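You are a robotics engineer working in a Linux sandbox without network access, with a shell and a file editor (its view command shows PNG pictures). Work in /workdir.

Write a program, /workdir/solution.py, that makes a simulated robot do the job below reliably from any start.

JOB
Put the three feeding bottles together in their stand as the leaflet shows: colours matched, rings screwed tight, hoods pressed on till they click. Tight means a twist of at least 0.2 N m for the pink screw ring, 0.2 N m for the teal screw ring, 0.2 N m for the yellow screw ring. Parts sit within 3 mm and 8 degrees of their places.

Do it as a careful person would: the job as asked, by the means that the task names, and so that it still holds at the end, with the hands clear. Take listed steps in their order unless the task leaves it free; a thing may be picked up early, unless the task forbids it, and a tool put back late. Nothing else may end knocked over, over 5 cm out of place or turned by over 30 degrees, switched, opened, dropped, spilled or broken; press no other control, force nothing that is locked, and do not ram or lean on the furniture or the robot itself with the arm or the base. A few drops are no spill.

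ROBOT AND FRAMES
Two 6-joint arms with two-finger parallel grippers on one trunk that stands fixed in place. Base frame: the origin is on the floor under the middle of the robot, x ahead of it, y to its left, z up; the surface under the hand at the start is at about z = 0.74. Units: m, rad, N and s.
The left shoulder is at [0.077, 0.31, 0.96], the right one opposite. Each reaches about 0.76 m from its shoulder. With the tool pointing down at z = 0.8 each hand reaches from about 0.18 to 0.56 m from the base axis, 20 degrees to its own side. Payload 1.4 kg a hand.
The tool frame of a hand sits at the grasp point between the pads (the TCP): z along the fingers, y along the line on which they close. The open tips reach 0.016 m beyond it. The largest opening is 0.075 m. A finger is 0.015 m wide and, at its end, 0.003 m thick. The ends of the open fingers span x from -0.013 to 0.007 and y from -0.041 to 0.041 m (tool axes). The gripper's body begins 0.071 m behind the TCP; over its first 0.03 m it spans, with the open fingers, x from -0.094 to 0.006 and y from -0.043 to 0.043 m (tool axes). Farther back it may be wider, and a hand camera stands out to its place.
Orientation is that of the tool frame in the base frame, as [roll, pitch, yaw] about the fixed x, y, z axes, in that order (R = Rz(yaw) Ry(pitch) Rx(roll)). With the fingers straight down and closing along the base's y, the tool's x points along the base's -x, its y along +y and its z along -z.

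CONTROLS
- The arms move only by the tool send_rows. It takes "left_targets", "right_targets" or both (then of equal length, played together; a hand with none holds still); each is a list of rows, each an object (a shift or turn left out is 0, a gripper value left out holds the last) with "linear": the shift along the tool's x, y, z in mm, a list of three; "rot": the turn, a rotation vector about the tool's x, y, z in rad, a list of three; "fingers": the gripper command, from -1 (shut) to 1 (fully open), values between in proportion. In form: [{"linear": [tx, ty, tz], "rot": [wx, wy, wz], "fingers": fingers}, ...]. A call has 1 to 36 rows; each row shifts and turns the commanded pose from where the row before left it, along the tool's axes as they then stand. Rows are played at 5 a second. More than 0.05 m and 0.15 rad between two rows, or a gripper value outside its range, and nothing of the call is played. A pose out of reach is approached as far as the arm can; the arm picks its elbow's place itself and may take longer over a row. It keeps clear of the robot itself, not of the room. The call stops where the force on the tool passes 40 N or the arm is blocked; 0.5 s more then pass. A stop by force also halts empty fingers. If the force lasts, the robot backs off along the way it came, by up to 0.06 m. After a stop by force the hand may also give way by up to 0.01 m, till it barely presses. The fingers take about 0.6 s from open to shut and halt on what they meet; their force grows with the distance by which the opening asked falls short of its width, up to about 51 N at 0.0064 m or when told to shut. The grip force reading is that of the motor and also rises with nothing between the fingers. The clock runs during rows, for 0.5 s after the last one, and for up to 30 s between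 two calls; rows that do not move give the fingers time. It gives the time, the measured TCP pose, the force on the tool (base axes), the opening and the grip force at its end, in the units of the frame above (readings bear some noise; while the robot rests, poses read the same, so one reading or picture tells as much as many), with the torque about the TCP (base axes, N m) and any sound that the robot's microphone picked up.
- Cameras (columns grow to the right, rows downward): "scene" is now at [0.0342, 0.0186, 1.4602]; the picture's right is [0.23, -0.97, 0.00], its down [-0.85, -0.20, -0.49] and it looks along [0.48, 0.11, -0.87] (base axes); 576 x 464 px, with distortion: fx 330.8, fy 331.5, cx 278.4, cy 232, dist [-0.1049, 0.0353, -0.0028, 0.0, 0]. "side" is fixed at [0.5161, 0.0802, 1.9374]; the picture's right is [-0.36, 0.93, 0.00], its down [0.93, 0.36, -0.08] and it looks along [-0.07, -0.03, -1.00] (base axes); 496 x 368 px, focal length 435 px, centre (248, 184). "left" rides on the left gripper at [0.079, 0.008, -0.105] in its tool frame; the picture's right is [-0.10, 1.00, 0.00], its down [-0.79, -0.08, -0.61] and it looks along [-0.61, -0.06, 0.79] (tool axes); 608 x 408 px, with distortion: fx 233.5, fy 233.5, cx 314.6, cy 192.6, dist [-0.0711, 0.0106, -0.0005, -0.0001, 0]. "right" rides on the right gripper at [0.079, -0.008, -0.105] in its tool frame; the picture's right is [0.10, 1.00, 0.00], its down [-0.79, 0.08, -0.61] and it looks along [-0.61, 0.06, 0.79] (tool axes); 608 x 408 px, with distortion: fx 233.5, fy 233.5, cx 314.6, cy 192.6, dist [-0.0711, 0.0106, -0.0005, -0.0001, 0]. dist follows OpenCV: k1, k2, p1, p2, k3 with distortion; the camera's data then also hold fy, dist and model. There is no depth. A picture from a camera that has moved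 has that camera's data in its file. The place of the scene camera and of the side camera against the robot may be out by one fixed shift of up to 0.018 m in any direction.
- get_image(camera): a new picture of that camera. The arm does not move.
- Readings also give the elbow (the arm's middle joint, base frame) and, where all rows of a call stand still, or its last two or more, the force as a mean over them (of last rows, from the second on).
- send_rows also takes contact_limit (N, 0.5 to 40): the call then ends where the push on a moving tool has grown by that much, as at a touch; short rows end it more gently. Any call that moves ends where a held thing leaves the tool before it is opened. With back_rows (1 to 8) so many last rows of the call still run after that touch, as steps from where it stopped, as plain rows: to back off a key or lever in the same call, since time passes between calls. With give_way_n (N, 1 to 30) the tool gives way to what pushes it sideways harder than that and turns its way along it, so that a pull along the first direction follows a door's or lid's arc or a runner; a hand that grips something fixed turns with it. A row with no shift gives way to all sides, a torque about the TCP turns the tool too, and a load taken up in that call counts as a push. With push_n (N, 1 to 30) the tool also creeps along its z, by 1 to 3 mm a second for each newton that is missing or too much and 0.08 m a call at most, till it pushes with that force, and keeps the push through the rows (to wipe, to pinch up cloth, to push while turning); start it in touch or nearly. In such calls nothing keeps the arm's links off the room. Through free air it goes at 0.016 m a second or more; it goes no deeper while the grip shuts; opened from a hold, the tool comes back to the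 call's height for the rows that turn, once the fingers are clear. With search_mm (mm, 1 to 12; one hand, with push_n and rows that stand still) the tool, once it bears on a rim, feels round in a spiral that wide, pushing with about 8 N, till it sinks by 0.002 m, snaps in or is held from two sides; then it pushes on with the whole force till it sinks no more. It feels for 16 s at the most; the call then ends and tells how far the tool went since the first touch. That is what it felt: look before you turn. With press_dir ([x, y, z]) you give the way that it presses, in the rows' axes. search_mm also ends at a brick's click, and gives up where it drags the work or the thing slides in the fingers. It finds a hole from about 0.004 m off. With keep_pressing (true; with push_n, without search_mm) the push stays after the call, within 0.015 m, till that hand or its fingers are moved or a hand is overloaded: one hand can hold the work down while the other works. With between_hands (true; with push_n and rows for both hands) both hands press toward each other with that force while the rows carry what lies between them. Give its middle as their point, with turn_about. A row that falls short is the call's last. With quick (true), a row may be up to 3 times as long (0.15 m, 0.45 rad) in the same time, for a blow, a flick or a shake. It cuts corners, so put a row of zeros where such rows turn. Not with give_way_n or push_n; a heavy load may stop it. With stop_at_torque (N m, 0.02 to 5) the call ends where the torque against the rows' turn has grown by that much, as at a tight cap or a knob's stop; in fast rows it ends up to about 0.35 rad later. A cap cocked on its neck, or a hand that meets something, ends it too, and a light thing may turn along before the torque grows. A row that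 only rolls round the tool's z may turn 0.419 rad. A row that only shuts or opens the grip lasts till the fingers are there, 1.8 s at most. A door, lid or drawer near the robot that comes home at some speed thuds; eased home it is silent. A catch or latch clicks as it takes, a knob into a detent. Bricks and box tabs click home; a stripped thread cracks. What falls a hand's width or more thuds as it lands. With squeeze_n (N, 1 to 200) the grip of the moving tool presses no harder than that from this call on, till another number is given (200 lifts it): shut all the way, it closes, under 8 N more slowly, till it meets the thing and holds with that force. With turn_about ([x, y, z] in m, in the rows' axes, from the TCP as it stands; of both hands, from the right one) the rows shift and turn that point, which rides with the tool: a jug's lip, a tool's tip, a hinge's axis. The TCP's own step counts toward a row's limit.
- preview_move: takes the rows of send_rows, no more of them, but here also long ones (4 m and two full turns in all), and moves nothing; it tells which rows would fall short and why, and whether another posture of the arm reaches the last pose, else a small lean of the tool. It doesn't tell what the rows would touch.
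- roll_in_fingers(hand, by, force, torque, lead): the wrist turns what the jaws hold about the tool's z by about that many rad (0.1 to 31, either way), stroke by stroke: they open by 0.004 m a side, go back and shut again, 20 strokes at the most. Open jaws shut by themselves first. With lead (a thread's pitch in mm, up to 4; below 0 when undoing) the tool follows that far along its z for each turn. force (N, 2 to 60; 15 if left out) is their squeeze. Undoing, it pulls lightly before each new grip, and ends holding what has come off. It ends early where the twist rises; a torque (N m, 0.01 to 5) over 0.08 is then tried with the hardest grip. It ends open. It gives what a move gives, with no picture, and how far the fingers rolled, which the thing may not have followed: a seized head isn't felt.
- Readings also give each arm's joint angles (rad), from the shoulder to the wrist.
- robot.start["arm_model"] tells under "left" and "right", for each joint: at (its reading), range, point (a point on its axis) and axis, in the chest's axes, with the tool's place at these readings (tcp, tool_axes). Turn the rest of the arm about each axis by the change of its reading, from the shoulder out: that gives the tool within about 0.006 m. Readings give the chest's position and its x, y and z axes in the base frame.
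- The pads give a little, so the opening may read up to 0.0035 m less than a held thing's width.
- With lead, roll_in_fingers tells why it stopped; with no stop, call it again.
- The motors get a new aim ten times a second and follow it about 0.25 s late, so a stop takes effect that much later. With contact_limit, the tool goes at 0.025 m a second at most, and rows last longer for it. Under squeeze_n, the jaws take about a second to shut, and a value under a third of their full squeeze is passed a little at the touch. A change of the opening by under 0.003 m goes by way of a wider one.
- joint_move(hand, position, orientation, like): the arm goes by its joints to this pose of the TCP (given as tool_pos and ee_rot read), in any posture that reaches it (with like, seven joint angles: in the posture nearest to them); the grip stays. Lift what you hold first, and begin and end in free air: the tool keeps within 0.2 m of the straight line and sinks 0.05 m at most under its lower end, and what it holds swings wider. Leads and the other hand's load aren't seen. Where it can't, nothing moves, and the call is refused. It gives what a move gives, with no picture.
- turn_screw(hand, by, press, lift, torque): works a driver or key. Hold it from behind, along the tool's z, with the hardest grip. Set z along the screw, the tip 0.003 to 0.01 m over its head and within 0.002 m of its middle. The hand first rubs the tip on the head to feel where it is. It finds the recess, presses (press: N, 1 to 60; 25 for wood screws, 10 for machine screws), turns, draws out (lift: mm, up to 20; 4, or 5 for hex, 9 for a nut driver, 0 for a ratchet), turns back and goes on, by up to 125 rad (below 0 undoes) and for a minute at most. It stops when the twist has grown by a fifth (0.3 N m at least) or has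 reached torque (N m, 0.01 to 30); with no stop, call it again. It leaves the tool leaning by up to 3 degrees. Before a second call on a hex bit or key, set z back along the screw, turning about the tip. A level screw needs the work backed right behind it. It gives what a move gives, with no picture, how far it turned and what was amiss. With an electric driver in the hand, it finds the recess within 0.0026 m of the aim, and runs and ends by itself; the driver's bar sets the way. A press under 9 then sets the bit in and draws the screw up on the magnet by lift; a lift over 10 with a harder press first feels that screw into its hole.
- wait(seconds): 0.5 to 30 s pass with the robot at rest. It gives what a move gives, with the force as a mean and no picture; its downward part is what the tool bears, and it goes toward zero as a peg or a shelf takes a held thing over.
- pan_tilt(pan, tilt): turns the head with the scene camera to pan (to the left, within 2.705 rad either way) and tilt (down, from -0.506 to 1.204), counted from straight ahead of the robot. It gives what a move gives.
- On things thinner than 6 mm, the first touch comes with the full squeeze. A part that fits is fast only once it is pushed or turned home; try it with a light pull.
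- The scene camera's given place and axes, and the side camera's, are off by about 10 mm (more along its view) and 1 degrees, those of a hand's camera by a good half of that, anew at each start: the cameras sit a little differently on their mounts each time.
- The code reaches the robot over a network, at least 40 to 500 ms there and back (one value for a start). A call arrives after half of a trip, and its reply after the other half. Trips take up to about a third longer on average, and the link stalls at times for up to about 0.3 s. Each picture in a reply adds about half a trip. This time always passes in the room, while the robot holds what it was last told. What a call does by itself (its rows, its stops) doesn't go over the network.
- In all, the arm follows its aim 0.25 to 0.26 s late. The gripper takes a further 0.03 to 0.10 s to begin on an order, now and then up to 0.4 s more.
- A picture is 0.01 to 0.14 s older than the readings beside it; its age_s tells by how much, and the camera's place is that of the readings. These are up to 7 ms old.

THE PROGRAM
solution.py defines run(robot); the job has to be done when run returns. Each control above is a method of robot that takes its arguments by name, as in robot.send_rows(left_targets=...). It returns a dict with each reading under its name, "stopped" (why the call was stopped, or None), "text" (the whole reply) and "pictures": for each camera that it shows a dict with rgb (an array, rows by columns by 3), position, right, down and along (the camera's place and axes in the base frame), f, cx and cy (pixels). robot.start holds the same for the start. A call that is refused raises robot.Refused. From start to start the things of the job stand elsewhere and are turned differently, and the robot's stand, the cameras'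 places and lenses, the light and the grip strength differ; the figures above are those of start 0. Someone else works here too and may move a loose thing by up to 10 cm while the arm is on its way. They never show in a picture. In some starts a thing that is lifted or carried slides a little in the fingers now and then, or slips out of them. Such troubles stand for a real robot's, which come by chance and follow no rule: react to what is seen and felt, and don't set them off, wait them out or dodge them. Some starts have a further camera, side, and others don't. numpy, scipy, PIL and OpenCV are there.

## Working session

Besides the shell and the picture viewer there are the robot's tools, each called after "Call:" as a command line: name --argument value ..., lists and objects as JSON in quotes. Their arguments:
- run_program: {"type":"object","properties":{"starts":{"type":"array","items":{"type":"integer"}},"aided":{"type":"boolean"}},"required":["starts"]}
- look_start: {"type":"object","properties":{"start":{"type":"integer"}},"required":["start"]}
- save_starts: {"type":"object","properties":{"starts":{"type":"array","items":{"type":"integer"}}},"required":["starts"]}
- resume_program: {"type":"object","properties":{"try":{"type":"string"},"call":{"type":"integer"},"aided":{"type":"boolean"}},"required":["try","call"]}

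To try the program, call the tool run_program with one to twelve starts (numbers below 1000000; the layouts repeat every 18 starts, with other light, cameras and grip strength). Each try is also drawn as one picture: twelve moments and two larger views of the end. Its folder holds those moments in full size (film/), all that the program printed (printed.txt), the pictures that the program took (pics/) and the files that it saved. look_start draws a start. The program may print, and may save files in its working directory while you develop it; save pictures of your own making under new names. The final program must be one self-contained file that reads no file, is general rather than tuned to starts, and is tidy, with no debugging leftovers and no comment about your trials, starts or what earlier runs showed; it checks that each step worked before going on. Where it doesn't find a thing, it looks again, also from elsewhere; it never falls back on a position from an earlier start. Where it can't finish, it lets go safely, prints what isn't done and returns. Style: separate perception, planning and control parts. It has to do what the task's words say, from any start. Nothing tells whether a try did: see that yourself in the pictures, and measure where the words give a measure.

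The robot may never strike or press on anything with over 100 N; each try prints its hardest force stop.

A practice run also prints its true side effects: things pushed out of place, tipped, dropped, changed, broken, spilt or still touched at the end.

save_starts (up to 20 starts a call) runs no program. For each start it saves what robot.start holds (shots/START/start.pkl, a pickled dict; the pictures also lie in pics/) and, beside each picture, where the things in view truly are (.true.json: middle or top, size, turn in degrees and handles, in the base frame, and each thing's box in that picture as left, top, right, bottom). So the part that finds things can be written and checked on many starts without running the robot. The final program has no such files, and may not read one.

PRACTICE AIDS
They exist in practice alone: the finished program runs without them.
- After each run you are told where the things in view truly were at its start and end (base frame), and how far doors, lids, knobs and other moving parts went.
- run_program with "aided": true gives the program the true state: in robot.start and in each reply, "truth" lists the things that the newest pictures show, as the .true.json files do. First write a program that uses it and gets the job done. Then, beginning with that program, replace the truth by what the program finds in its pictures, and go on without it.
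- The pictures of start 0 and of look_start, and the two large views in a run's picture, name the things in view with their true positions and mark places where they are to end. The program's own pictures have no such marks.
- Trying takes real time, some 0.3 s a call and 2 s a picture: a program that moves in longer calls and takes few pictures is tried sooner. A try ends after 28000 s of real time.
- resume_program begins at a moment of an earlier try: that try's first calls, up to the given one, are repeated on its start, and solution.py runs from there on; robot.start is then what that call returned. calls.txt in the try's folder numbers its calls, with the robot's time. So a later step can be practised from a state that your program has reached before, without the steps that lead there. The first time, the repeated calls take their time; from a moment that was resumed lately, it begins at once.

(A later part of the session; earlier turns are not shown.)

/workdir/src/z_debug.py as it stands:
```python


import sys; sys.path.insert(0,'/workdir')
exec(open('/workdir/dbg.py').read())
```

```bash
cd /workdir && ls && wc -l src/*.py && cat cfg.json && cat build.py && cat dbg.py
```

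```text
__pycache__
all10.sh
ba0.pkl
ba14.pkl
build.py
cal.py
cfg.json
dbg.py
dv.py
ed.py
ex.py
fit0.pkl
fit14.pkl
geo.py
kin.py
m1.py
m2.py
m3.py
m4.py
m5.py
m6.py
m7.py
m8.py
m9.py
mont.py
off.py
par.sh
pics
probe.py
runs
shots
sol.py
solution.py
src
start0
t1.py
t10.py
t11.py
t12.py
t13.py
t14.py
t15.py
t16.py
t17.py
t18.py
t19.py
t2.py
t20.py
t21.py
t22.py
t23.py
t24.py
t3.py
t4.py
t5.py
t6.py
t7.py
t8.py
t9.py
th.pkl
tr.py
v
   299 src/a_base.py
   798 src/b_see.py
   420 src/c_plan.py
   153 src/d_control.py
   456 src/e_job.py
     4 src/z_debug.py
  2130 total
{"tries":2,"until":"teat"}
import glob,sys
src=''.join(open(f).read() for f in sorted(glob.glob('/workdir/src/[a-y]_*.py')))
open('/workdir/sol.py','w').write(src)
if len(sys.argv)>1:
    open('/workdir/solution.py','w').write(src+(open('/workdir/src/z_debug.py').read() if sys.argv[1]=='dev' else ''))
import time,pickle,os,glob,traceback,json,types
np.set_printoptions(suppress=True,linewidth=220,precision=1)
CFG=json.load(open('/workdir/cfg.json'))
_L=open('log.txt','w');_S=dict(n=0,truth={},job=None,pic=0);os.makedirs('ov',exist_ok=True);os.makedirs('st',exist_ok=True)
def log(*a):
    j=_S['job'];_L.write('%d t%.0f c%.0f '%(_S['n'],j.link.readings['clock'] if j else 0,time.process_time())+' '.join(str(x) for x in a)+'\n');_L.flush()
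def print(*a): log('PRINT',*a)
def tname(t):
    k=t['name'].split()[-1];c=t['name'].split()[0];return k,(c if c in COLOURS else None)
def tru(p):
    T=[t for t in _S['truth'] if tname(t)[0]==p.kind and tname(t)[1] in(None,p.colour)]
    if not T: return '-'
    t=min(T,key=lambda t:norm(p.position-t['centre']));return 'true %s y%d t%d'%((np.array(t['centre'])*1000).round().astype(int),t['yaw'],t['tilt'])
def desc(p): return '%s %s y%d t%d %s'%(p,p.position*1000,yaw_of(p.pose)/DEG,round(tilt_of(p.pose)/DEG),tru(p))
def hook(cls,name):
    def deco(f):
        o=getattr(cls,name);setattr(cls,name,lambda self,*a,**k:f(o,self,*a,**k))
    return deco
@hook(Link,'call')
def _(o,s,c,**k):
    _S['n']+=1;r=o(s,c,**k)
    if r.get('truth'): _S['truth']=r['truth']
    ex={a:b for a,b in r.items() if a not in s.robot.start and 'allow' not in a and 'mean' not in a and 'so far' not in a and a!='taken' or a=='heard'}
    if ex: log('   !',ex)
    return r
def _ov(W,pic,seen):
    im=pic.rgb.copy();tc=inv(pic.camera.pose)
    for t in W.things:
        if not t.known: continue
        P=[p for p in sketch(pic,t.shape,t.colour,tc@t.pose) if p.colour==t.colour];m=np.zeros(im.shape[:2],np.uint8)
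        for p in P: cv2.fillConvexPoly(m,(p.pixels*16).astype(np.int32),1,shift=4)
        e=(m-cv2.erode(m,cv2.getStructuringElement(cv2.MORPH_CROSS,(3,3))))>0;e[::2,::2]=0;e[1::2,1::2]=0;im[e]=(0,0,255) if t in seen else (255,0,0)
    cv2.putText(im,str(_S['n']),(5,20),0,.6,(255,255,255),2);cv2.imwrite('ov/%d.jpg'%_S['n'],im[...,::-1],[1,92])
_F={}
@hook(World,'measure')
def _(o,s,pic,t,*a):
    f=o(s,pic,t,*a);_F[t]=f;return f
@hook(World,'track')
def _(o,s,pic,*a,**k):
    B={h:s.tools[h].position-s.stand.position for h in HANDS};_F.clear();seen=o(s,pic,*a,**k);_ov(s,pic,seen);h=[n for n,c in s.cameras.items() if c is pic.camera][0]
    log('  look',h,len(seen),'d',(s.tools[h].position-s.stand.position-B[h])*1000 if h in HANDS else '','bad',*['%s(%.1f %.2f %.1f %.0f)'%(str(t).replace(' ','_'),f.in_view,f.support,f.fill,f.surprise) for t,f in _F.items() if not f.good and (f.in_view>.6 or isinstance(t.parent,Tool))],*['HELD %s %s'%(t.local[:3,3]*1000,t.local[:3,2]*57.3) for t in s.parts if isinstance(t.parent,Tool)])
    return seen
@hook(World,'discover')
def _(o,s,*a):
    f=o(s,*a)
    if f: log('  found',*([desc(t) for t in f] if len(f)<6 else [len(f)]))
    return f
@hook(Arm,'settle')
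def _(o,s,pose,point=np.zeros(3),**k):
    n=_S['n'];o(s,pose,point,**k);log('  settle',_S['n']-n,(carry(s.tool.pose,point)-carry(pose,point))[0]*1000,'F',s.force,desc(s.load) if s.load else '')
@hook(Arm,'glide')
def _(o,s,*P,**k):
    o(s,*P,**k)
    if not k.get('learn',True) and s.load: log('  glide',(s.tool.position-P[-1][:3,3])*1000,'F',s.force,desc(s.load),'gap',s.gap)
@hook(Arm,'grip')
def _(o,s,q):
    p=s.tool.position;o(s,q);log('  grip',s.gap,(s.tool.position-p)*1000)
@hook(Arm,'push')
def _(o,s,P,F,x,**k):
    r=o(s,P,F,x,**k);log('  push',np.array(F[-1]),(s.tool.position-P[-1][:3,3])*1000,'F',s.force,'T',s.link.readings[s.hand+'_wrist_torque'],s.gap);return r
@hook(Job,'close_on')
def _(o,s,arm,p,k):
    T=p.pose@k.grasp;log(' pick',arm.hand,desc(p),'site',SITES[p.kind].index(k.site),'cost %.1f tilt %d incl %d'%(k.cost,180-tilt_of(T)/DEG,np.arcsin(T[2,1])/DEG),(arm.tool.solve(T)/DEG).round());o(s,arm,p,k)
@hook(Job,'put_on')
def _(o,s,arm,c,g):
    p=arm.load;log(' put',g[:3,3]*1000,'tilt %d'%(180-tilt_of(g@inv(p.local))/DEG),desc(s.bottles[c]) if p.kind!='bottle' else desc(s.world.stand));o(s,arm,c,g);log(' put done',desc(p))
@hook(Job,'set_down')
def _(o,s,arm,g):
    p=arm.load;log(' relay',g[:3,3]*1000);o(s,arm,g);log(' relay done',desc(p))
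@hook(Job,'grip_to_turn')
def _(o,s,*a):
    r=o(s,*a);log(' stroke',r[0].hand,'%d deg N %.0f tilt %d'%(r[2].angle/DEG,r[2].press,180-tilt_of(r[1])/DEG),tru(a[0]),tru(s.bottles[a[0].colour]));return r
@hook(Job,'twist')
def _(o,s,p,*a):
    r=o(s,p,*a);log(' twisted %.0f'%(r[0]/DEG),r[1:],'before %.0f'%(s.turned[p.colour]/DEG),tru(p),tru(s.bottles[p.colour]),tru(s.world.stand));return r
@hook(Job,'handle_turn')
def _(o,s,c,*a):
    r=o(s,c,*a);log(' handles %.1f'%(r/DEG),tru(s.world.part('collar',c)));return r
class _P(pickle.Pickler):
    def persistent_id(s,o):
        if o is _S['robot']: return ('robot',)
        if isinstance(o,type) and globals().get(o.__name__) is o: return ('class',o.__name__)
        if isinstance(o,Shape):
            for k,v in SHAPES.items():
                if v is o: return ('shape',k)
        if isinstance(o,Picture): return ('pic',o.focal,o.centre,o.size,np.packbits(o.valid))
        if isinstance(o,list) and o and isinstance(o[0],Sighting): return ('empty',)
class _U(pickle.Unpickler):
    def persistent_load(s,i):
        if i[0]=='pic':
            p=Picture.__new__(Picture);p.focal,p.centre,p.size=i[1:4];p.valid=np.unpackbits(i[4])[:p.size.prod()].reshape(p.size[::-1]).astype(bool);return p
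        return _S['robot'] if i[0]=='robot' else globals()[i[1]] if i[0]=='class' else SHAPES[i[1]] if i[0]=='shape' else []
@hook(Job,'next_task')
def _(o,s,*a):
    with open('st/%d.pkl'%_S['n'],'wb') as f: _P(f).dump(s)
    if _S['n']>_S['n0']+CFG.get('calls',9999) or os.path.exists('/workdir/STOP'): raise SystemExit
    r=o(s,*a);log('TASK',desc(r[0]),'->',r[1]);return r
@hook(Job,'do_step')
def _(o,s,k):
    if k==CFG.get('until'): raise SystemExit
    return True if k in CFG.get('skip',()) else o(s,k)
@hook(Job,'survey')
def _(o,s):
    if _S['n0']: return
    o(s);log('SURVEY missing',[str(t) for t in s.world.things if t.lost])
@hook(Job,'__init__')
def _(o,s,robot):
    _S.update(robot=robot,n0=0);o(s,robot);_S['job']=s;s.TRIES=CFG.get('tries',s.TRIES)
    if robot.start['clock']>1:
        for run_,n in CFG['resume']:
            j=_U(open(glob.glob('/workdir/runs/%s/st/%d.pkl'%(run_,n))[0],'rb')).load()
            if norm(np.array(j.link.readings['left_tool_pos'])-robot.start['left_tool_pos'])<.005 and os.getcwd().split('_')[-1]==run_.split('_')[-1]:
                vars(s).update(vars(j));s.TRIES=CFG.get('tries',8);_S['n']=_S['n0']=n;s.link.readings=robot.start;s.world.follow(robot.start);break
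        else: log('NO RESUME');raise SystemExit
_run=run
def run(robot):
    try: _run(robot)
    except SystemExit: pass
    except Exception: log('CRASH',traceback.format_exc())
    log('END')
```

```bash
cd /workdir && cat src/a_base.py
```

```text
"""Put three feeding bottles together in their stand, in the order of the leaflet.

Models      geometry, arm kinematics and the shapes of the robot and of the things
Perception  colour classes, outline fitting, and one Kalman filter over things, arms and cameras
Planning    a height map for collisions; grasps, views, relay spots and paths
Control     arm motion with friction compensation, pressing and gripping
Job         the steps of the leaflet, each one checked before the next

Lengths are in metres unless given with MM; poses are 4 x 4 matrices in the base frame.
"""
from collections import namedtuple
from copy import copy
from dataclasses import dataclass
from functools import cached_property, lru_cache
from itertools import permutations, product

import cv2
import numpy as np
from scipy import ndimage
from scipy.spatial.transform import Rotation

# ======================================================================================
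# Models: geometry
# ======================================================================================

MM = 0.001
DEG = np.pi / 180
X, Y, Z = np.eye(3)
TABLE = 0.74
HANDS = ("left", "right")
COLOURS = ("pink", "teal", "yellow")
STEPS = ("bottle", "collar", "straw", "teat", "ring", "hood")

inv = np.linalg.inv


def norm(vectors):
    return np.linalg.norm(vectors, axis=-1)


def shift(vectors):
    """Pose(s) that only translate."""
    vectors = np.asarray(vectors, float)
    out = np.zeros(vectors.shape[:-1] + (4, 4)) + np.eye(4)
    out[..., :3, 3] = vectors
    return out


def spin(axis, angles):
    """Pose(s) that only turn about a unit axis."""
    angles = np.asarray(angles, float)[..., None, None]
    x, y, z = axis
    cross = np.array([[0, -z, y, 0], [z, 0, -x, 0], [-y, x, 0, 0], [0, 0, 0, 0]])
    return np.eye(4) + np.sin(angles) * cross + (1 - np.cos(angles)) * (cross @ cross)


def small_move(delta):
    """The pose made of a shift and a rotation vector."""
    out = shift(delta[:3])
    out[:3, :3] = cv2.Rodrigues(np.array(delta[3:], float))[0]
    return out


def delta_of(pose):
    """The shift and the rotation vector of a pose."""
    return np.r_[pose[:3, 3], Rotation.from_matrix(pose[:3, :3]).as_rotvec()]


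def about(point, motion):
    """The motion(s) carried out about a point instead of the origin."""
    return shift(point) @ motion @ shift(-point)


def carry(poses, points):
    """Points (n, 3) taken through one pose or through many."""
    return points @ np.swapaxes(poses[..., :3, :3], -1, -2) + poses[..., None, :3, 3]


def adjoint(pose):
    """Takes a small move in the pose's own axes to the same move in the base frame."""
    out = np.zeros((6, 6))
    out[:3, :3] = out[3:, 3:] = pose[:3, :3]
    out[:3, 3:] = np.cross(pose[:3, 3], pose[:3, :3].T).T
    return out


def tilt_of(pose):
    return np.arccos(np.clip(pose[..., 2, 2], -1, 1))


def yaw_of(pose):
    return np.arctan2(pose[..., 1, 0], pose[..., 0, 0])


def wrap(angle, period=2 * np.pi):
    return (angle + period / 2) % period - period / 2


def ramp(value, low, high):
    return np.clip((value - low) / (high - low), 0, 1)


def resample(values, at, wanted):
    return np.stack([np.interp(wanted, at, column) for column in values.T], 1)


def combine(*choices):
    """All products that take one pose from each choice."""
    out = np.eye(4)[None]
    for choice in choices:
        out = (out[:, None] @ np.reshape(choice, (1, -1, 4, 4))).reshape(-1, 4, 4)
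    return out


DOWN = spin(Y, np.pi)

# ======================================================================================
# Models: arm kinematics
# ======================================================================================

ARM_BASE = {"left": np.array([0.06, 0.3, 0.96]), "right": np.array([0.06, -0.3, 0.96])}
LINKS = shift([[0, 0, 0], [0.02, 0, 0], [0, 0, 0.264], [0.245, 0, 0.06], [0.074, 0, 0], [0, 0, 0]])
JOINT_AXES = np.array([Z, Y, Y, Y, Z, X])
TOOL_LINK = shift([0.1663, 0, -0.044]) @ spin(Y, np.pi / 2)
JOINT_LOW = np.array([-2.5, -1.536, -1.536, -1.536, -1.536, -2.059])
JOINT_HIGH = np.array([2.5, 2.059, 1.483, 1.536, 1.536, 2.059])
STRAIGHT_ELBOW = -np.arctan2(0.245, 0.06)
COMPLIANCE = np.array([0.0135, 0.0135, 0.0135, 0.1085, 0.1085, 0.1085])
LINK_MASSES = np.array([0, 1.4, 1.0, 0.45, 0.4, 0.6])
MASS_CENTRES = np.array([[0, 0, 0], [0, 0, 0.132], [0.1225, 0, 0.03], [0.037, 0, 0], [0.02, 0, 0], [0.08, 0, -0.005]])


def link_frames(joints):
    """Frames of the six links and of the tool, (..., 7, 4, 4), from the arm's base."""
    frames, pose = [], np.eye(4)
    for i in range(6):
        pose = pose @ LINKS[i] @ spin(JOINT_AXES[i], joints[..., i])
        frames.append(pose)
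    return np.stack(frames + [pose @ TOOL_LINK], axis=-3)


def solve_joints(tools):
    """Elbow-up joint angles for tool pose(s) given from the arm's base; NaN where too far."""
    hand = tools @ inv(TOOL_LINK)
    wrist = hand[..., :3, 3]
    swing = np.arctan2(wrist[..., 1], wrist[..., 0])
    axes = spin(Z, -swing) @ hand
    pitch = np.arctan2(-axes[..., 2, 0], axes[..., 0, 0])
    out = np.hypot(wrist[..., 0], wrist[..., 1]) - 0.02 - 0.074 * np.cos(pitch)
    up = wrist[..., 2] + 0.074 * np.sin(pitch)
    upper, fore, span = 0.264, np.hypot(0.245, 0.06), np.hypot(out, up)
    with np.errstate(invalid="ignore"):
        shoulder = np.arctan2(out, up) - np.arccos((upper**2 + span**2 - fore**2) / (2 * upper * span))
        elbow = np.pi - np.arccos((upper**2 + fore**2 - span**2) / (2 * upper * fore)) + STRAIGHT_ELBOW
    return np.stack([swing, shoulder, elbow, pitch - shoulder - elbow, np.arcsin(np.clip(axes[..., 1, 0], -1, 1)),
                     np.arctan2(-axes[..., 1, 2], axes[..., 1, 1])], axis=-1)


def joint_lines(frames):
    """A point on each joint's axis, and the axes."""
    return frames[..., :6, :3, 3], (frames[..., :6, :3, :3] @ JOINT_AXES[..., None])[..., 0]


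def yielding(joints, point, force):
    """How far the joints' commands have to lead for the tool to push with a force at a point (from the arm's base)."""
    origins, axes = joint_lines(link_frames(joints))
    return COMPLIANCE * (np.cross(axes, point[..., None, :] - origins) * force[..., None, :]).sum(-1)


def gravity_torques(joints):
    frames = link_frames(joints)
    origins, axes = joint_lines(frames)
    centres = origins + (frames[:6, :3, :3] @ MASS_CENTRES[..., None])[..., 0]
    borne = np.triu(np.tile(LINK_MASSES, (6, 1)))
    moments = borne @ centres - borne.sum(1)[:, None] * origins
    return 9.81 * (moments[:, 0] * axes[:, 1] - moments[:, 1] * axes[:, 0])


# ======================================================================================
# Models: shapes, as lists of convex pieces (the builders take millimetres)
# ======================================================================================

# colour None is the thing's own; a flat piece lies under all else; only sharp pieces give outlines
Piece = namedtuple("Piece", "points colour flat sharp", defaults=(None, False, True))


class Shape:
    def __init__(self, pieces, centre=0.0):
        self.pieces = [piece._replace(points=(piece.points - centre * Z) * MM) for piece in pieces]
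        self.points = np.concatenate([piece.points for piece in self.pieces])
        self.starts = np.cumsum([0] + [len(piece.points) for piece in self.pieces])
        self.radius = norm(self.points).max()


def revolve(profile, angles):
    return np.array([(r * np.cos(a), r * np.sin(a), z) for r, z in profile for a in angles])


def solid(profile, at=(0, 0), **looks):
    return Piece(revolve(profile, np.arange(32) * np.pi / 16) + (*at, 0), **looks)


def hoop(profile):
    return [Piece(revolve(profile, (2 * i + np.arange(3)) * np.pi / 16)) for i in range(16)]


def block(xs, ys, zs, **looks):
    return Piece(np.array(list(product(xs, ys, zs)), float), **looks)


def rod(path, radius):
    """A round rod along a path of (x, z) points."""
    ball = radius * revolve([(np.cos(a), np.sin(a)) for a in np.arange(-2, 3) * 0.6], np.arange(10) * np.pi / 5)
    return [Piece(np.r_[ball + (a[0], 0, a[1]), ball + (b[0], 0, b[1])]) for a, b in zip(path, path[1:])]


def slab(length, width, heights, corner, **looks):
    core = [(x, y, 0) for x in np.linspace(-1, 1, 13) for y in np.linspace(-1, 1, 5) if max(abs(x), abs(y)) == 1]
    core = np.array(core) * (length / 2 - corner, width / 2 - corner, 0)
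    post = revolve([(corner, z) for z in heights], np.arange(12) * np.pi / 6)
    return Piece((core[:, None] + post).reshape(-1, 3), flat=True, **looks)


def tray(length, width, fixtures):
    """A rimmed tray with round fixtures, each given as x, y, radius and height."""
    x, y = length / 2, width / 2
    rims = [block((s * x, s * (x - 4)), (7 - y, y - 7), (0, 11.5), flat=True) for s in (-1, 1)]
    rims += [block((7 - x, x - 7), (s * y, s * (y - 4)), (0, 11.5), flat=True) for s in (-1, 1)]
    return [slab(length, width, (0, 4), 10)] + rims + [solid([(r, 4), (r, h)], at, sharp=False) for *at, r, h in fixtures]


WELLS = {"pink": (-125, 5), "teal": (0, 5), "yellow": (125, 5)}
LEAFLET_LEAN = spin(Y, 30 * DEG)
HANDLE = [(29, 51.7), (42.1, 51.5), (50, 43.3), (51.9, 27.5), (47.8, 13), (43.4, 5.2)]
SHAPES = {
    "bottle": Shape([solid([(26.4, 0.5), (27.6, 2.5), (27.4, 95.5), (24.6, 99.5), (21, 103)]),
                     solid([(21.3, 103), (21.3, 123.4)])], 62),
    "collar": Shape(hoop([(22.2, 48.1), (28.1, 48.1), (28.1, 54.8), (22.2, 54.8)])
                    + rod(HANDLE, 4) + rod([(-x, z) for x, z in HANDLE], 4), 28),
    "straw": Shape([solid([(3.4, z), (3.4, z + 20)]) for z in (0.7, 20, 40)]
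                   + [solid([(7.2, 60), (15.8, 65), (18, 70)]), solid([(20.7, 70), (20.7, 72)]),
                      solid([(14, 72), (12.5, 81.7)])], 41),
    "teat": Shape([solid([(21.3, 0.4), (21.3, 2.5)]), solid([(17.3, 2.5), (17.8, 12), (14.8, 19), (7, 26)]),
                   solid([(6.5, 26), (5.9, 34.5), (4.6, 38.4), (3.5, 39.5)])], 20),
    "ring": Shape(hoop([(23, 0.3), (28.3, 0.3), (28.3, 13.5), (24.7, 19.8), (17.6, 19.8), (17.6, 17.6)]), 10),
    "hood": Shape([solid([(27.1, 0), (27.2, 10), (26.1, 28.6)]),
                   solid([(26.1, 28.6), (20.8, 42.4), (12.8, 49.8), (0, 52)])], 26),
    "stand": Shape([slab(370.3, 85, [27.7], 12), slab(370, 85, (0, 27), 12, sharp=False)]
                   + [solid([(23, 17)], at, colour=colour, sharp=False) for colour, at in WELLS.items()]
                   + [solid([(7.2, 28)], (at[0] + side, -28.9), colour=colour)
                      for colour, at in WELLS.items() for side in (-36, 36)]),
    "tube tray": Shape(tray(319, 265, [(x, y, r, h) for y in (-88, 0, 88) for x, r, h in
                                       ((120, 17.3, 67), (41, 19, 9.5), (-38, 9, 9.5), (-117.5, 16, 9.5))])),
    "post tray": Shape(tray(299, 234, [(x, y, r, h) for x in (-92, 0, 92) for y, r, h in
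                                       ((46.6, 25.5, 54), (46.6, 20, 64), (-70.4, 31, 12))])),
    "leaflet": Shape([Piece(carry(LEAFLET_LEAN, block((0, 1), (-211, 211), (z, z + 10)).points)) for z in range(0, 300, 10)]),
}

# cross-sections of a finger: z, x of its back, x of its front, thickness
FINGER = [(16, -4.1, 5.9, 2.5), (12, -9.3, 5.9, 3.6), (-7.3, -23.2, 6.1, 6.5), (-24, -32.8, 6.3, 12.5),
          (-38, -43.1, 6.4, 18.6), (-46, -62, 6.5, 22), (-54, -94, 6.5, 23), (-62, -94, 6.5, 23)]
CAMERA_AT = np.array([79.0, 0, -105])


def finger_pieces(gap, sections):
    def section(side, z, back, front, thickness):
        return [(x, side * (gap / 2 + y), z) for x in (back, front) for y in (0, thickness)]
    return [Piece(np.array(section(side, *a) + section(side, *b)))
            for side in (-1, 1) for a, b in zip(sections, sections[1:])]


@lru_cache(None)
def gripper_shape(gap):
    """What a hand's camera sees of its gripper at an opening in millimetres."""
    body = finger_pieces(gap, FINGER[4:]) + [block((-20, 6), (-46, 46), (-68, -52)), block((-94, 6), (-46, 46), (-84, -68)),
                                             block((-74, -14), (-30, 30), (-135, -84))]
    return Shape(finger_pieces(gap + 0.5, FINGER[:5]) + [piece._replace(sharp=False) for piece in body])


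# how a thing may rest on a level surface: tilt about its x axis, spread of that tilt (degrees) and of its height (mm)
UPRIGHT = (0, 0.4, 0.4)
RESTS = {
    "bottle": [UPRIGHT, (90, 3, 3)],
    "collar": [(0, 4, 4), (58, 9, 4), (180, 5, 3)],
    "straw": [(78, 5, 3), (180, 3, 2)],
    "teat": [UPRIGHT, (114, 8, 3)],
    "ring": [UPRIGHT, (180, 2, 1)],
    "hood": [UPRIGHT, (95, 8, 3), (170, 10, 3)],
}
# height of each part's centre over the centre of its bottle, once in place
SEATS = {"collar": 17.3 * MM, "straw": 33 * MM, "teat": 84 * MM, "ring": 59 * MM, "hood": 90 * MM}
BOTTLE_IN_WELL = 68 * MM
RING_ON_THREAD = 65 * MM
HOOD_ON_RING = 95 * MM
THREAD_PITCH = 4 * MM
THREAD_TURN = 535 * DEG
TIGHT = 0.28
```

```bash
cd /workdir && sed -n 1,420p src/b_see.py
```

```text
# ======================================================================================
# Perception: pictures
# ======================================================================================

BORDER = 30


@lru_cache(None)
def undistortion(width, height, fx, fy, cx, cy, distortion):
    lens = np.array([[fx, 0, cx], [0, fy, cy], [0, 0, 1]])
    ideal = np.array([[fx, 0, cx + BORDER], [0, fx, cy + BORDER], [0, 0, 1]])
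    u, v = cv2.initUndistortRectifyMap(lens, np.array(distortion, float), None, ideal,
                                       (width + 2 * BORDER, height + 2 * BORDER), cv2.CV_32FC1)
    return u, v, (u >= 0) & (u <= width - 1) & (v >= 0) & (v <= height - 1)


def sample(image, pixels, order=cv2.INTER_LINEAR):
    return cv2.remap(image, pixels.astype(np.float32), None, order)


def pick_pixels(image, pixels):
    index = np.clip(np.round(pixels).astype(int), 0, np.array(image.shape[1::-1]) - 1)
    return image[index[..., 1], index[..., 0]]


def grow(mask, pixels):
    return cv2.dilate(mask.view(np.uint8), np.ones((2 * pixels + 1,) * 2, np.uint8)).view(bool)


def unblurred(strength, low, high):
    """Membership by the strength of a colour, without the fringe that bleeds out of a strong patch."""
    peak = cv2.dilate(strength, np.ones((7, 7), np.uint8))
    return ramp(strength, low, high) * ramp(strength / np.maximum(peak, low), 0.3, 0.55)


class Picture:
    """An undistorted picture with a map from 0 to 1 for each colour class."""

    def __init__(self, data, camera):
        self.camera = camera
        self.focal = data["f"]
        self.centre = np.array([data["cx"], data["cy"]]) + BORDER
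        rgb = np.asarray(data["rgb"], np.uint8)
        u, v, self.valid = undistortion(rgb.shape[1], rgb.shape[0], data["f"], data.get("fy", data["f"]),
                                        data["cx"], data["cy"], tuple(data.get("dist", [0] * 5)))
        self.rgb = cv2.remap(rgb, u, v, cv2.INTER_CUBIC, borderMode=cv2.BORDER_REPLICATE)
        self.size = np.array(self.valid.shape[::-1])
        smooth = cv2.GaussianBlur(self.rgb.astype(np.float32), (0, 0), 0.7)
        self.lab = cv2.cvtColor(smooth / 255, cv2.COLOR_RGB2Lab) * np.float32([0.7, 1, 1])
        self.classes = self._classify(*cv2.split(cv2.log(smooth + 6)))

    def _classify(self, red, green, blue):
        """Colours are judged against the wood of the table, which takes out cast and exposure."""
        a, b = red - green, green - blue
        spots = np.stack(np.meshgrid(np.arange(0.3, 0.9, 0.015), np.arange(-0.4, 0.7, 0.015), [TABLE]), -1)
        pixels = self.project(spots.reshape(-1, 3))
        found = np.stack([pick_pixels(channel, pixels) for channel in (a, b, green)], 1)
        wood = (pick_pixels(self.valid, pixels) & (abs(found[:, 0] - 0.19) < 0.13) & (found[:, 2] > 4.5)
                & (abs(found[:, 0] + found[:, 1] - 0.52) < 0.22))
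        if wood.sum() > 150:
            self.camera.wood = np.median(found[wood], 0).tolist()
        wood_a, wood_b, wood_light = self.camera.wood
        a, b, light = a - wood_a + 0.165, b - wood_b + 0.28, green - wood_light
        off_wood = b - 1.7 * a
        tone = a + b + 0.45 * light
        plain = ramp(abs(off_wood), 0.2, 0.1)
        cool = ramp(0.35 * a - b - 0.24 * light, -0.045, 0.0)
        return {
            "pink": unblurred(-off_wood, 0.1, 0.25),
            "teal": unblurred(off_wood, 0.1, 0.22) * ramp(a, 0.03, -0.05) * (1 - cool),
            "yellow": unblurred(off_wood - 0.3 * np.maximum(a - 0.2, 0), 0.04, 0.14) * ramp(a, -0.01, 0.04),
            "blue": ramp(a + 0.3 * b + 0.13 * light, 0.0, -0.08) * ramp(off_wood, 0.02, 0.08) * cool,
            "white": plain * ramp(tone, 0.0, 0.08) * ramp(tone, 0.33, 0.23) * ramp(light, -0.65, -0.35),
            "grey": plain * ramp(tone, 0.16, 0.02),
            "dark": (ramp(green - float(np.median(green[:260:8, ::8])), -0.17, -0.43)
                     * ramp(cv2.dilate(cv2.blur(green, (5, 5)), np.ones((31, 31), np.uint8)) - green, 0.1, 0.25)),
            "wood": plain * ramp(tone, 0.31, 0.38) * ramp(a + b, 0.75, 0.65) * ramp(light, -0.6, -0.45),
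        }

    def project(self, points):
        return self.to_pixels(carry(inv(self.camera.pose), points))

    def to_pixels(self, seen):
        return self.centre + self.focal * seen[..., :2] / np.maximum(seen[..., 2:], 0.005)

    def on_level(self, pixel, height):
        """Where the ray through a pixel comes down to a height; None if it does not."""
        eye = self.camera.pose
        ray = eye[:3, :3] @ np.r_[(pixel - self.centre) / self.focal, 1]
        return eye[:3, 3] + ray * (height - eye[2, 3]) / ray[2] if ray[2] < -0.15 * norm(ray) else None


Patch = namedtuple("Patch", "depth colour sharp pixels points")


def sketch(picture, shape, colour, seen_pose):
    """The convex patches that a shape covers in a picture, for a pose given from the camera."""
    seen = carry(seen_pose, shape.points)
    pixels, depths = picture.to_pixels(seen).astype(np.float32), norm(seen)
    means = np.add.reduceat(seen, shape.starts[:-1]) / np.diff(shape.starts)[:, None]
    patches = []
    for piece, start, end, depth in zip(shape.pieces, shape.starts, shape.starts[1:], norm(means)):
        ahead = start + np.flatnonzero(seen[start:end, 2] > 0.015)
        if len(ahead) > 2:
            hull = ahead[cv2.convexHull(pixels[ahead], returnPoints=False)[:, 0]]
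            patches.append(Patch(float(depths.max() if piece.flat else depth), piece.colour or colour, piece.sharp,
                                 pixels[hull], shape.points[hull]))
    return patches


class Window:
    """A rectangle of a picture in which patches are painted from far to near."""

    def __init__(self, picture, patches, margin):
        pixels = np.concatenate([patch.pixels for patch in patches])
        self.low = np.clip(pixels.min(0).astype(int), 0, picture.size - 1) - margin
        self.high = np.clip(pixels.max(0).astype(int), 0, picture.size - 1) + margin + 2

    def cut(self, image):
        out = np.zeros((self.high - self.low)[::-1], image.dtype)
        (left, top), (right, bottom) = np.maximum(self.low, 0), np.minimum(self.high, image.shape[::-1])
        out[top - self.low[1]:bottom - self.low[1], left - self.low[0]:right - self.low[0]] = image[top:bottom, left:right]
        return out

    def depth(self, patches):
        out = np.full((self.high - self.low)[::-1], np.inf, np.float32)
        for patch in sorted(patches, key=lambda patch: -patch.depth):
            cv2.fillConvexPoly(out, ((patch.pixels - self.low) * 16).astype(np.int32), patch.depth, shift=4)
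        return out

    def mask(self, patches):
        return np.isfinite(self.depth(patches))


# ======================================================================================
# Perception: one Kalman filter over a tree of uncertain poses
# ======================================================================================

class Filter:
    def __init__(self):
        self.nodes = []
        self.covariance = np.zeros((0, 0))

    def add(self, node, size):
        self.nodes.append(node)
        self.covariance = np.pad(self.covariance, (0, size))
        return slice(len(self.covariance) - size, len(self.covariance))

    def update(self, jacobian, information, pull):
        """Take in a measurement of jacobian @ error, given in information form."""
        cross = self.covariance @ jacobian.T
        gain = cross @ inv(np.eye(len(pull)) + information @ jacobian @ cross)
        covariance = self.covariance - gain @ information @ cross.T
        self.covariance = (covariance + covariance.T) / 2
        correction = gain @ pull
        for node in self.nodes:
            node.nudge(correction[node.slot])


class Node:
    """A pose relative to a parent; its error is a small move in its own axes."""

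    def __init__(self, belief, size=6):
        self.belief = belief
        self.slot = belief.add(self, size)
        self.parent = None
        self.local = np.eye(4)

    @property
    def pose(self):
        return self.local if self.parent is None else self.parent.pose @ self.local

    @property
    def position(self):
        return self.pose[:3, 3]

    def place(self, parent, local, *spreads):
        """Start afresh at a pose."""
        self.parent, self.local = parent, local
        self.belief.covariance[self.slot] = self.belief.covariance[:, self.slot] = 0
        self.loosen(self.spread(*spreads))

    def spread(self, mm, degrees, pivot=None):
        """A covariance from spreads along and about the parent's axes; turns are about the origin or a pivot."""
        axes = adjoint(inv(self.local) @ shift(self.local[:3, 3] if pivot is None else pivot))
        return axes @ np.diag(np.r_[np.ones(3) * mm * MM, np.ones(3) * degrees * DEG] ** 2) @ axes.T

    def loosen(self, covariance):
        self.belief.covariance[self.slot, self.slot] += covariance

    def change_axes(self, change):
        """Move the pose by a known change in its own axes."""
        carried, covariance = adjoint(inv(change)), self.belief.covariance
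        covariance[self.slot] = carried @ covariance[self.slot]
        covariance[:, self.slot] = covariance[:, self.slot] @ carried.T
        self.local = self.local @ change

    def nudge(self, delta):
        self.local = self.local @ small_move(delta)

    def own_motion(self):
        return adjoint(self.pose)

    def motion(self):
        """How the errors of the whole filter move this pose in the base frame."""
        out = np.zeros((6, len(self.belief.covariance))) if self.parent is None else self.parent.motion()
        out[:, self.slot] = self.own_motion()
        return out


class Camera(Node):
    def __init__(self, belief):
        super().__init__(belief)
        self.wood = (0.165, 0.28, 5.1)
        self.picture = None


class Tool(Node):
    """Where a hand truly is: the joint readings plus offsets, sag and an error that drifts with posture."""

    OFFSET_SPREAD = np.array([12, 12, 15, 30, 35, 25]) * 1e-3
    DRIFT_SPREAD = np.array([1.5, 1.5, 2, 3, 3, 3]) * 1e-3
    SAG = np.array([0, 0.8, 0, 8.5, 13, 0]) * 1e-3
    BACKLASH = np.array([2.8, 0.9, 0.3, 0.3, 1.1, 0.8]) * 1e-3

    def __init__(self, belief, hand):
        super().__init__(belief, 12)
        self.parent = Node(belief)
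        self.parent.place(None, shift(ARM_BASE[hand]) @ spin(Y, -DEG), 4, (0.4, 0.5, 0))
        self.loosen(np.diag(np.r_[self.OFFSET_SPREAD, self.DRIFT_SPREAD] ** 2))
        self.offset, self.drift, self.reading, self.bend, self.side = np.zeros((5, 6))

    @property
    def joints(self):
        return self.reading + self.bend + self.offset + self.drift

    def follow(self, reading):
        """Take a new joint reading; the drifting error fades with the way gone."""
        step = reading - self.reading
        kept = np.exp(-norm(step) / 1.5)
        drift = slice(self.slot.start + 6, self.slot.stop)
        self.belief.covariance[drift] *= kept
        self.belief.covariance[:, drift] *= kept
        self.belief.covariance[drift, drift] += (1 - kept**2) * np.diag(self.DRIFT_SPREAD**2)
        self.side = np.clip(self.side + step / 0.004, -1, 1)
        self.reading, self.drift = reading, self.drift * kept
        self.bend = self.SAG * gravity_torques(reading) - self.BACKLASH * self.side
        self.nudge(np.zeros(12))

    def reading_for(self, joints, side=0):
        plain = joints - self.offset - self.drift
        return plain - self.SAG * gravity_torques(plain) + self.BACKLASH * side

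    def solve(self, tools):
        return solve_joints(inv(self.parent.pose) @ tools)

    def frames(self, joints):
        return self.parent.pose @ link_frames(joints)

    def nudge(self, delta):
        self.offset, self.drift = self.offset + delta[:6], self.drift + delta[6:]
        self.local = link_frames(self.joints)[-1]

    def own_motion(self):
        origins, axes = joint_lines(self.frames(self.joints))
        return np.tile(np.c_[np.cross(origins, axes), axes].T, 2)


class Thing(Node):
    def __init__(self, belief, kind, colour):
        super().__init__(belief)
        self.kind, self.colour, self.shape = kind, colour, SHAPES.get(kind)
        self.known = False
        self.misses = 0
        self.sightings = []

    def __str__(self):
        return f"{self.colour} {self.kind}"

    def spread(self, *spreads):
        """A round part's turn about its own axis cannot be seen and is left alone."""
        free = np.r_[np.ones(5), self.kind == "collar" or self.kind not in STEPS]
        return super().spread(*spreads) * np.outer(free, free)

    def place(self, parent, local, *spreads):
        super().place(parent, local, *spreads)
        self.known, self.misses, self.sightings = True, 0, []

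    @property
    def lost(self):
        return self.misses > 0 or not self.known

    def lose(self):
        """The thing has fallen, and may be anywhere."""
        self.place(None, self.pose, 0, 0)
        self.known = False

    def rides_on(self, other):
        return self.parent is other or isinstance(self.parent, Thing) and self.parent.rides_on(other)


# ======================================================================================
# Perception: fitting one thing to one picture
# ======================================================================================

def best_shift(picture, own, others, reach, spread=np.inf):
    """Slide patches over the colour classes: the best shift, the pixels explained, and their share."""
    window = Window(picture, own, reach + 3)
    own_depth, other_depth = window.depth(own), window.depth(others)
    inside = np.isfinite(own_depth)
    open_view = window.cut(picture.valid) & (other_depth > np.median([patch.depth for patch in own]))
    core = (slice(reach, -reach),) * 2
    score = 0
    for colour in sorted({patch.colour for patch in own}):
        taken = grow(window.mask([patch for patch in others if patch.colour == colour]), 1)
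        evidence = (2 * window.cut(picture.classes[colour]) - 1) * (open_view & ~taken)
        template = inside & (window.depth([patch for patch in own if patch.colour == colour]) == own_depth)
        score = score + cv2.matchTemplate(evidence, template[core].astype(np.float32), cv2.TM_CCORR)
        if colour == own[0].colour:
            band = grow(inside, 3) & ~grow(inside, 1)
            score -= cv2.matchTemplate(np.maximum(evidence, 0), band[core].astype(np.float32), cv2.TM_CCORR)
    area = max(inside[core].sum(), 1)
    steps = np.arange(-reach, reach + 1)
    row, column = np.unravel_index(np.argmax(score - 0.01 * area * (steps**2 + steps[:, None] ** 2) / spread**2),
                                   score.shape)
    return np.array([steps[column], steps[row]], float), score[row, column], score[row, column] / area


class Fit:
    """The small move of a thing that lays its outline on the colour edges of a picture."""

    EDGE_NOISE = 1.2
    MODEL_ERROR = np.r_[[0.25 * MM] * 3, [0.1 * DEG] * 3]
    ROUGHNESS = {"tube tray": 6, "post tray": 6}

    def __init__(self, picture, thing, others, prior):
        self.picture, self.thing, self.others = picture, thing, others
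        self.prior = prior + 1e-12 * np.eye(6)
        self.start = inv(picture.camera.pose) @ thing.pose
        self.delta, self.pull, self.information = np.zeros(6), np.zeros(6), np.zeros((6, 6))
        self.support = self.surprise = self.fill = 0.0
        self.in_view = self._share_in_view()
        if self.in_view > (0.3 if thing.kind in STEPS else 0.1):
            self._refine(self._slide())

    @property
    def good(self):
        faint = self.thing.colour == "yellow" and self.thing.kind in ("bottle", "hood")
        return self.support > (0.38 if faint else 0.55) and self.fill > (0.35 if faint else 0.45) and self.surprise < 25

    def _sketch(self):
        return sketch(self.picture, self.thing.shape, self.thing.colour, self.start @ small_move(self.delta))

    def _share_in_view(self):
        points = self.thing.shape.points
        seen = carry(self.start, points[:: 1 + len(points) // 150])
        pixels = self.picture.to_pixels(seen)
        shown = pick_pixels(self.picture.valid, pixels) & (seen[:, 2] > 0.02)
        shown &= ((pixels > 0) & (pixels < self.picture.size)).all(1)
        own = self._sketch() if shown.any() else []
        if not own:
            return 0.0
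        window = Window(self.picture, own, 2)
        return np.mean(shown & (pick_pixels(window.depth(self.others), pixels - window.low) > norm(seen)))

    def _pixel_jacobian(self, points, directions):
        """How a small move of the thing carries its points along directions in the picture."""
        pose = self.start @ small_move(self.delta)
        seen = carry(pose, points)
        push = np.c_[directions, -(directions * seen[:, :2]).sum(1) / seen[:, 2]] * self.picture.focal / seen[:, 2:]
        return np.c_[push @ self.start[:3, :3], np.cross(points, push @ pose[:3, :3])]

    def _slide(self):
        """Take out the bulk of the error by a shift in the picture; gives the covariance that is left."""
        own = self._sketch()
        points, pixels = (np.concatenate(part) for part in zip(*[(patch.points, patch.pixels) for patch in own]))
        shown = ((pixels > 0) & (pixels < self.picture.size)).all(1)
        if not shown.any():
            return self.prior
        jacobian = self._pixel_jacobian(np.tile(points[shown].mean(0), (2, 1)), np.eye(2))
        scatter = jacobian @ self.prior @ jacobian.T
        spread = np.sqrt(scatter.diagonal().max())
        if spread < 1.5:
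            return self.prior
        moved = best_shift(self.picture, own, self.others, int(min(3 * spread, 50)), spread)[0]
        gain = self.prior @ jacobian.T @ inv(scatter + 2 * np.eye(2))
        self.delta = gain @ moved
        return self.prior - gain @ jacobian @ self.prior

    def _outline(self):
        """Points of the visible outline for each colour: on the thing, in the picture, and outward normals."""
        own = self._sketch()
        if not own:
            return
        window = Window(self.picture, own, 4)
        pose = self.start @ small_move(self.delta)
        farthest = max(patch.depth for patch in own)
        cover = window.depth(self.others + [patch._replace(depth=0) for patch in own
                                            if not patch.sharp and patch.depth < farthest])
        cover = cv2.erode(np.where(window.cut(self.picture.valid), cover, 0), np.ones((5, 5), np.uint8))
        for colour in sorted({patch.colour for patch in own if patch.sharp}):
            patches = [patch for patch in own if patch.sharp and patch.colour == colour]
            depth = window.depth(patches)
            clear = np.isfinite(depth) & (depth <= cover)
            if colour == self.thing.colour and clear.any():
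                self.fill = window.cut(self.picture.classes[colour])[clear].mean()
            first = np.concatenate([patch.points for patch in patches])
            second = np.concatenate([part for patch in patches for part in (patch.points[1:], patch.points[:1])])
            ends = np.r_[0, np.cumsum(norm(second - first))]
            spacing = max(2.5 * norm(pose[:3, 3]) / self.picture.focal, self.thing.shape.radius / 60)
            along = np.interp(np.arange(0, ends[-1] - 1e-9, spacing), ends, np.arange(len(ends)))
            edge = along.astype(int)
            points = first[edge] + (along - edge)[:, None] * (second - first)[edge]
            seen = carry(pose, points)
            pixels = self.picture.to_pixels(seen)
            tangents = (self.picture.to_pixels(carry(pose, second)) - self.picture.to_pixels(carry(pose, first)))[edge]
            normals = tangents[:, ::-1] * (1, -1) / (norm(tangents)[:, None] + 1e-9)
            keep = np.isinf(pick_pixels(depth, pixels + 1.8 * normals - window.low))
            keep &= pick_pixels(cover, pixels - window.low) > norm(seen)
            alike = np.less(*(window.depth([patch for patch in self.others if (patch.colour == colour) == same])
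```

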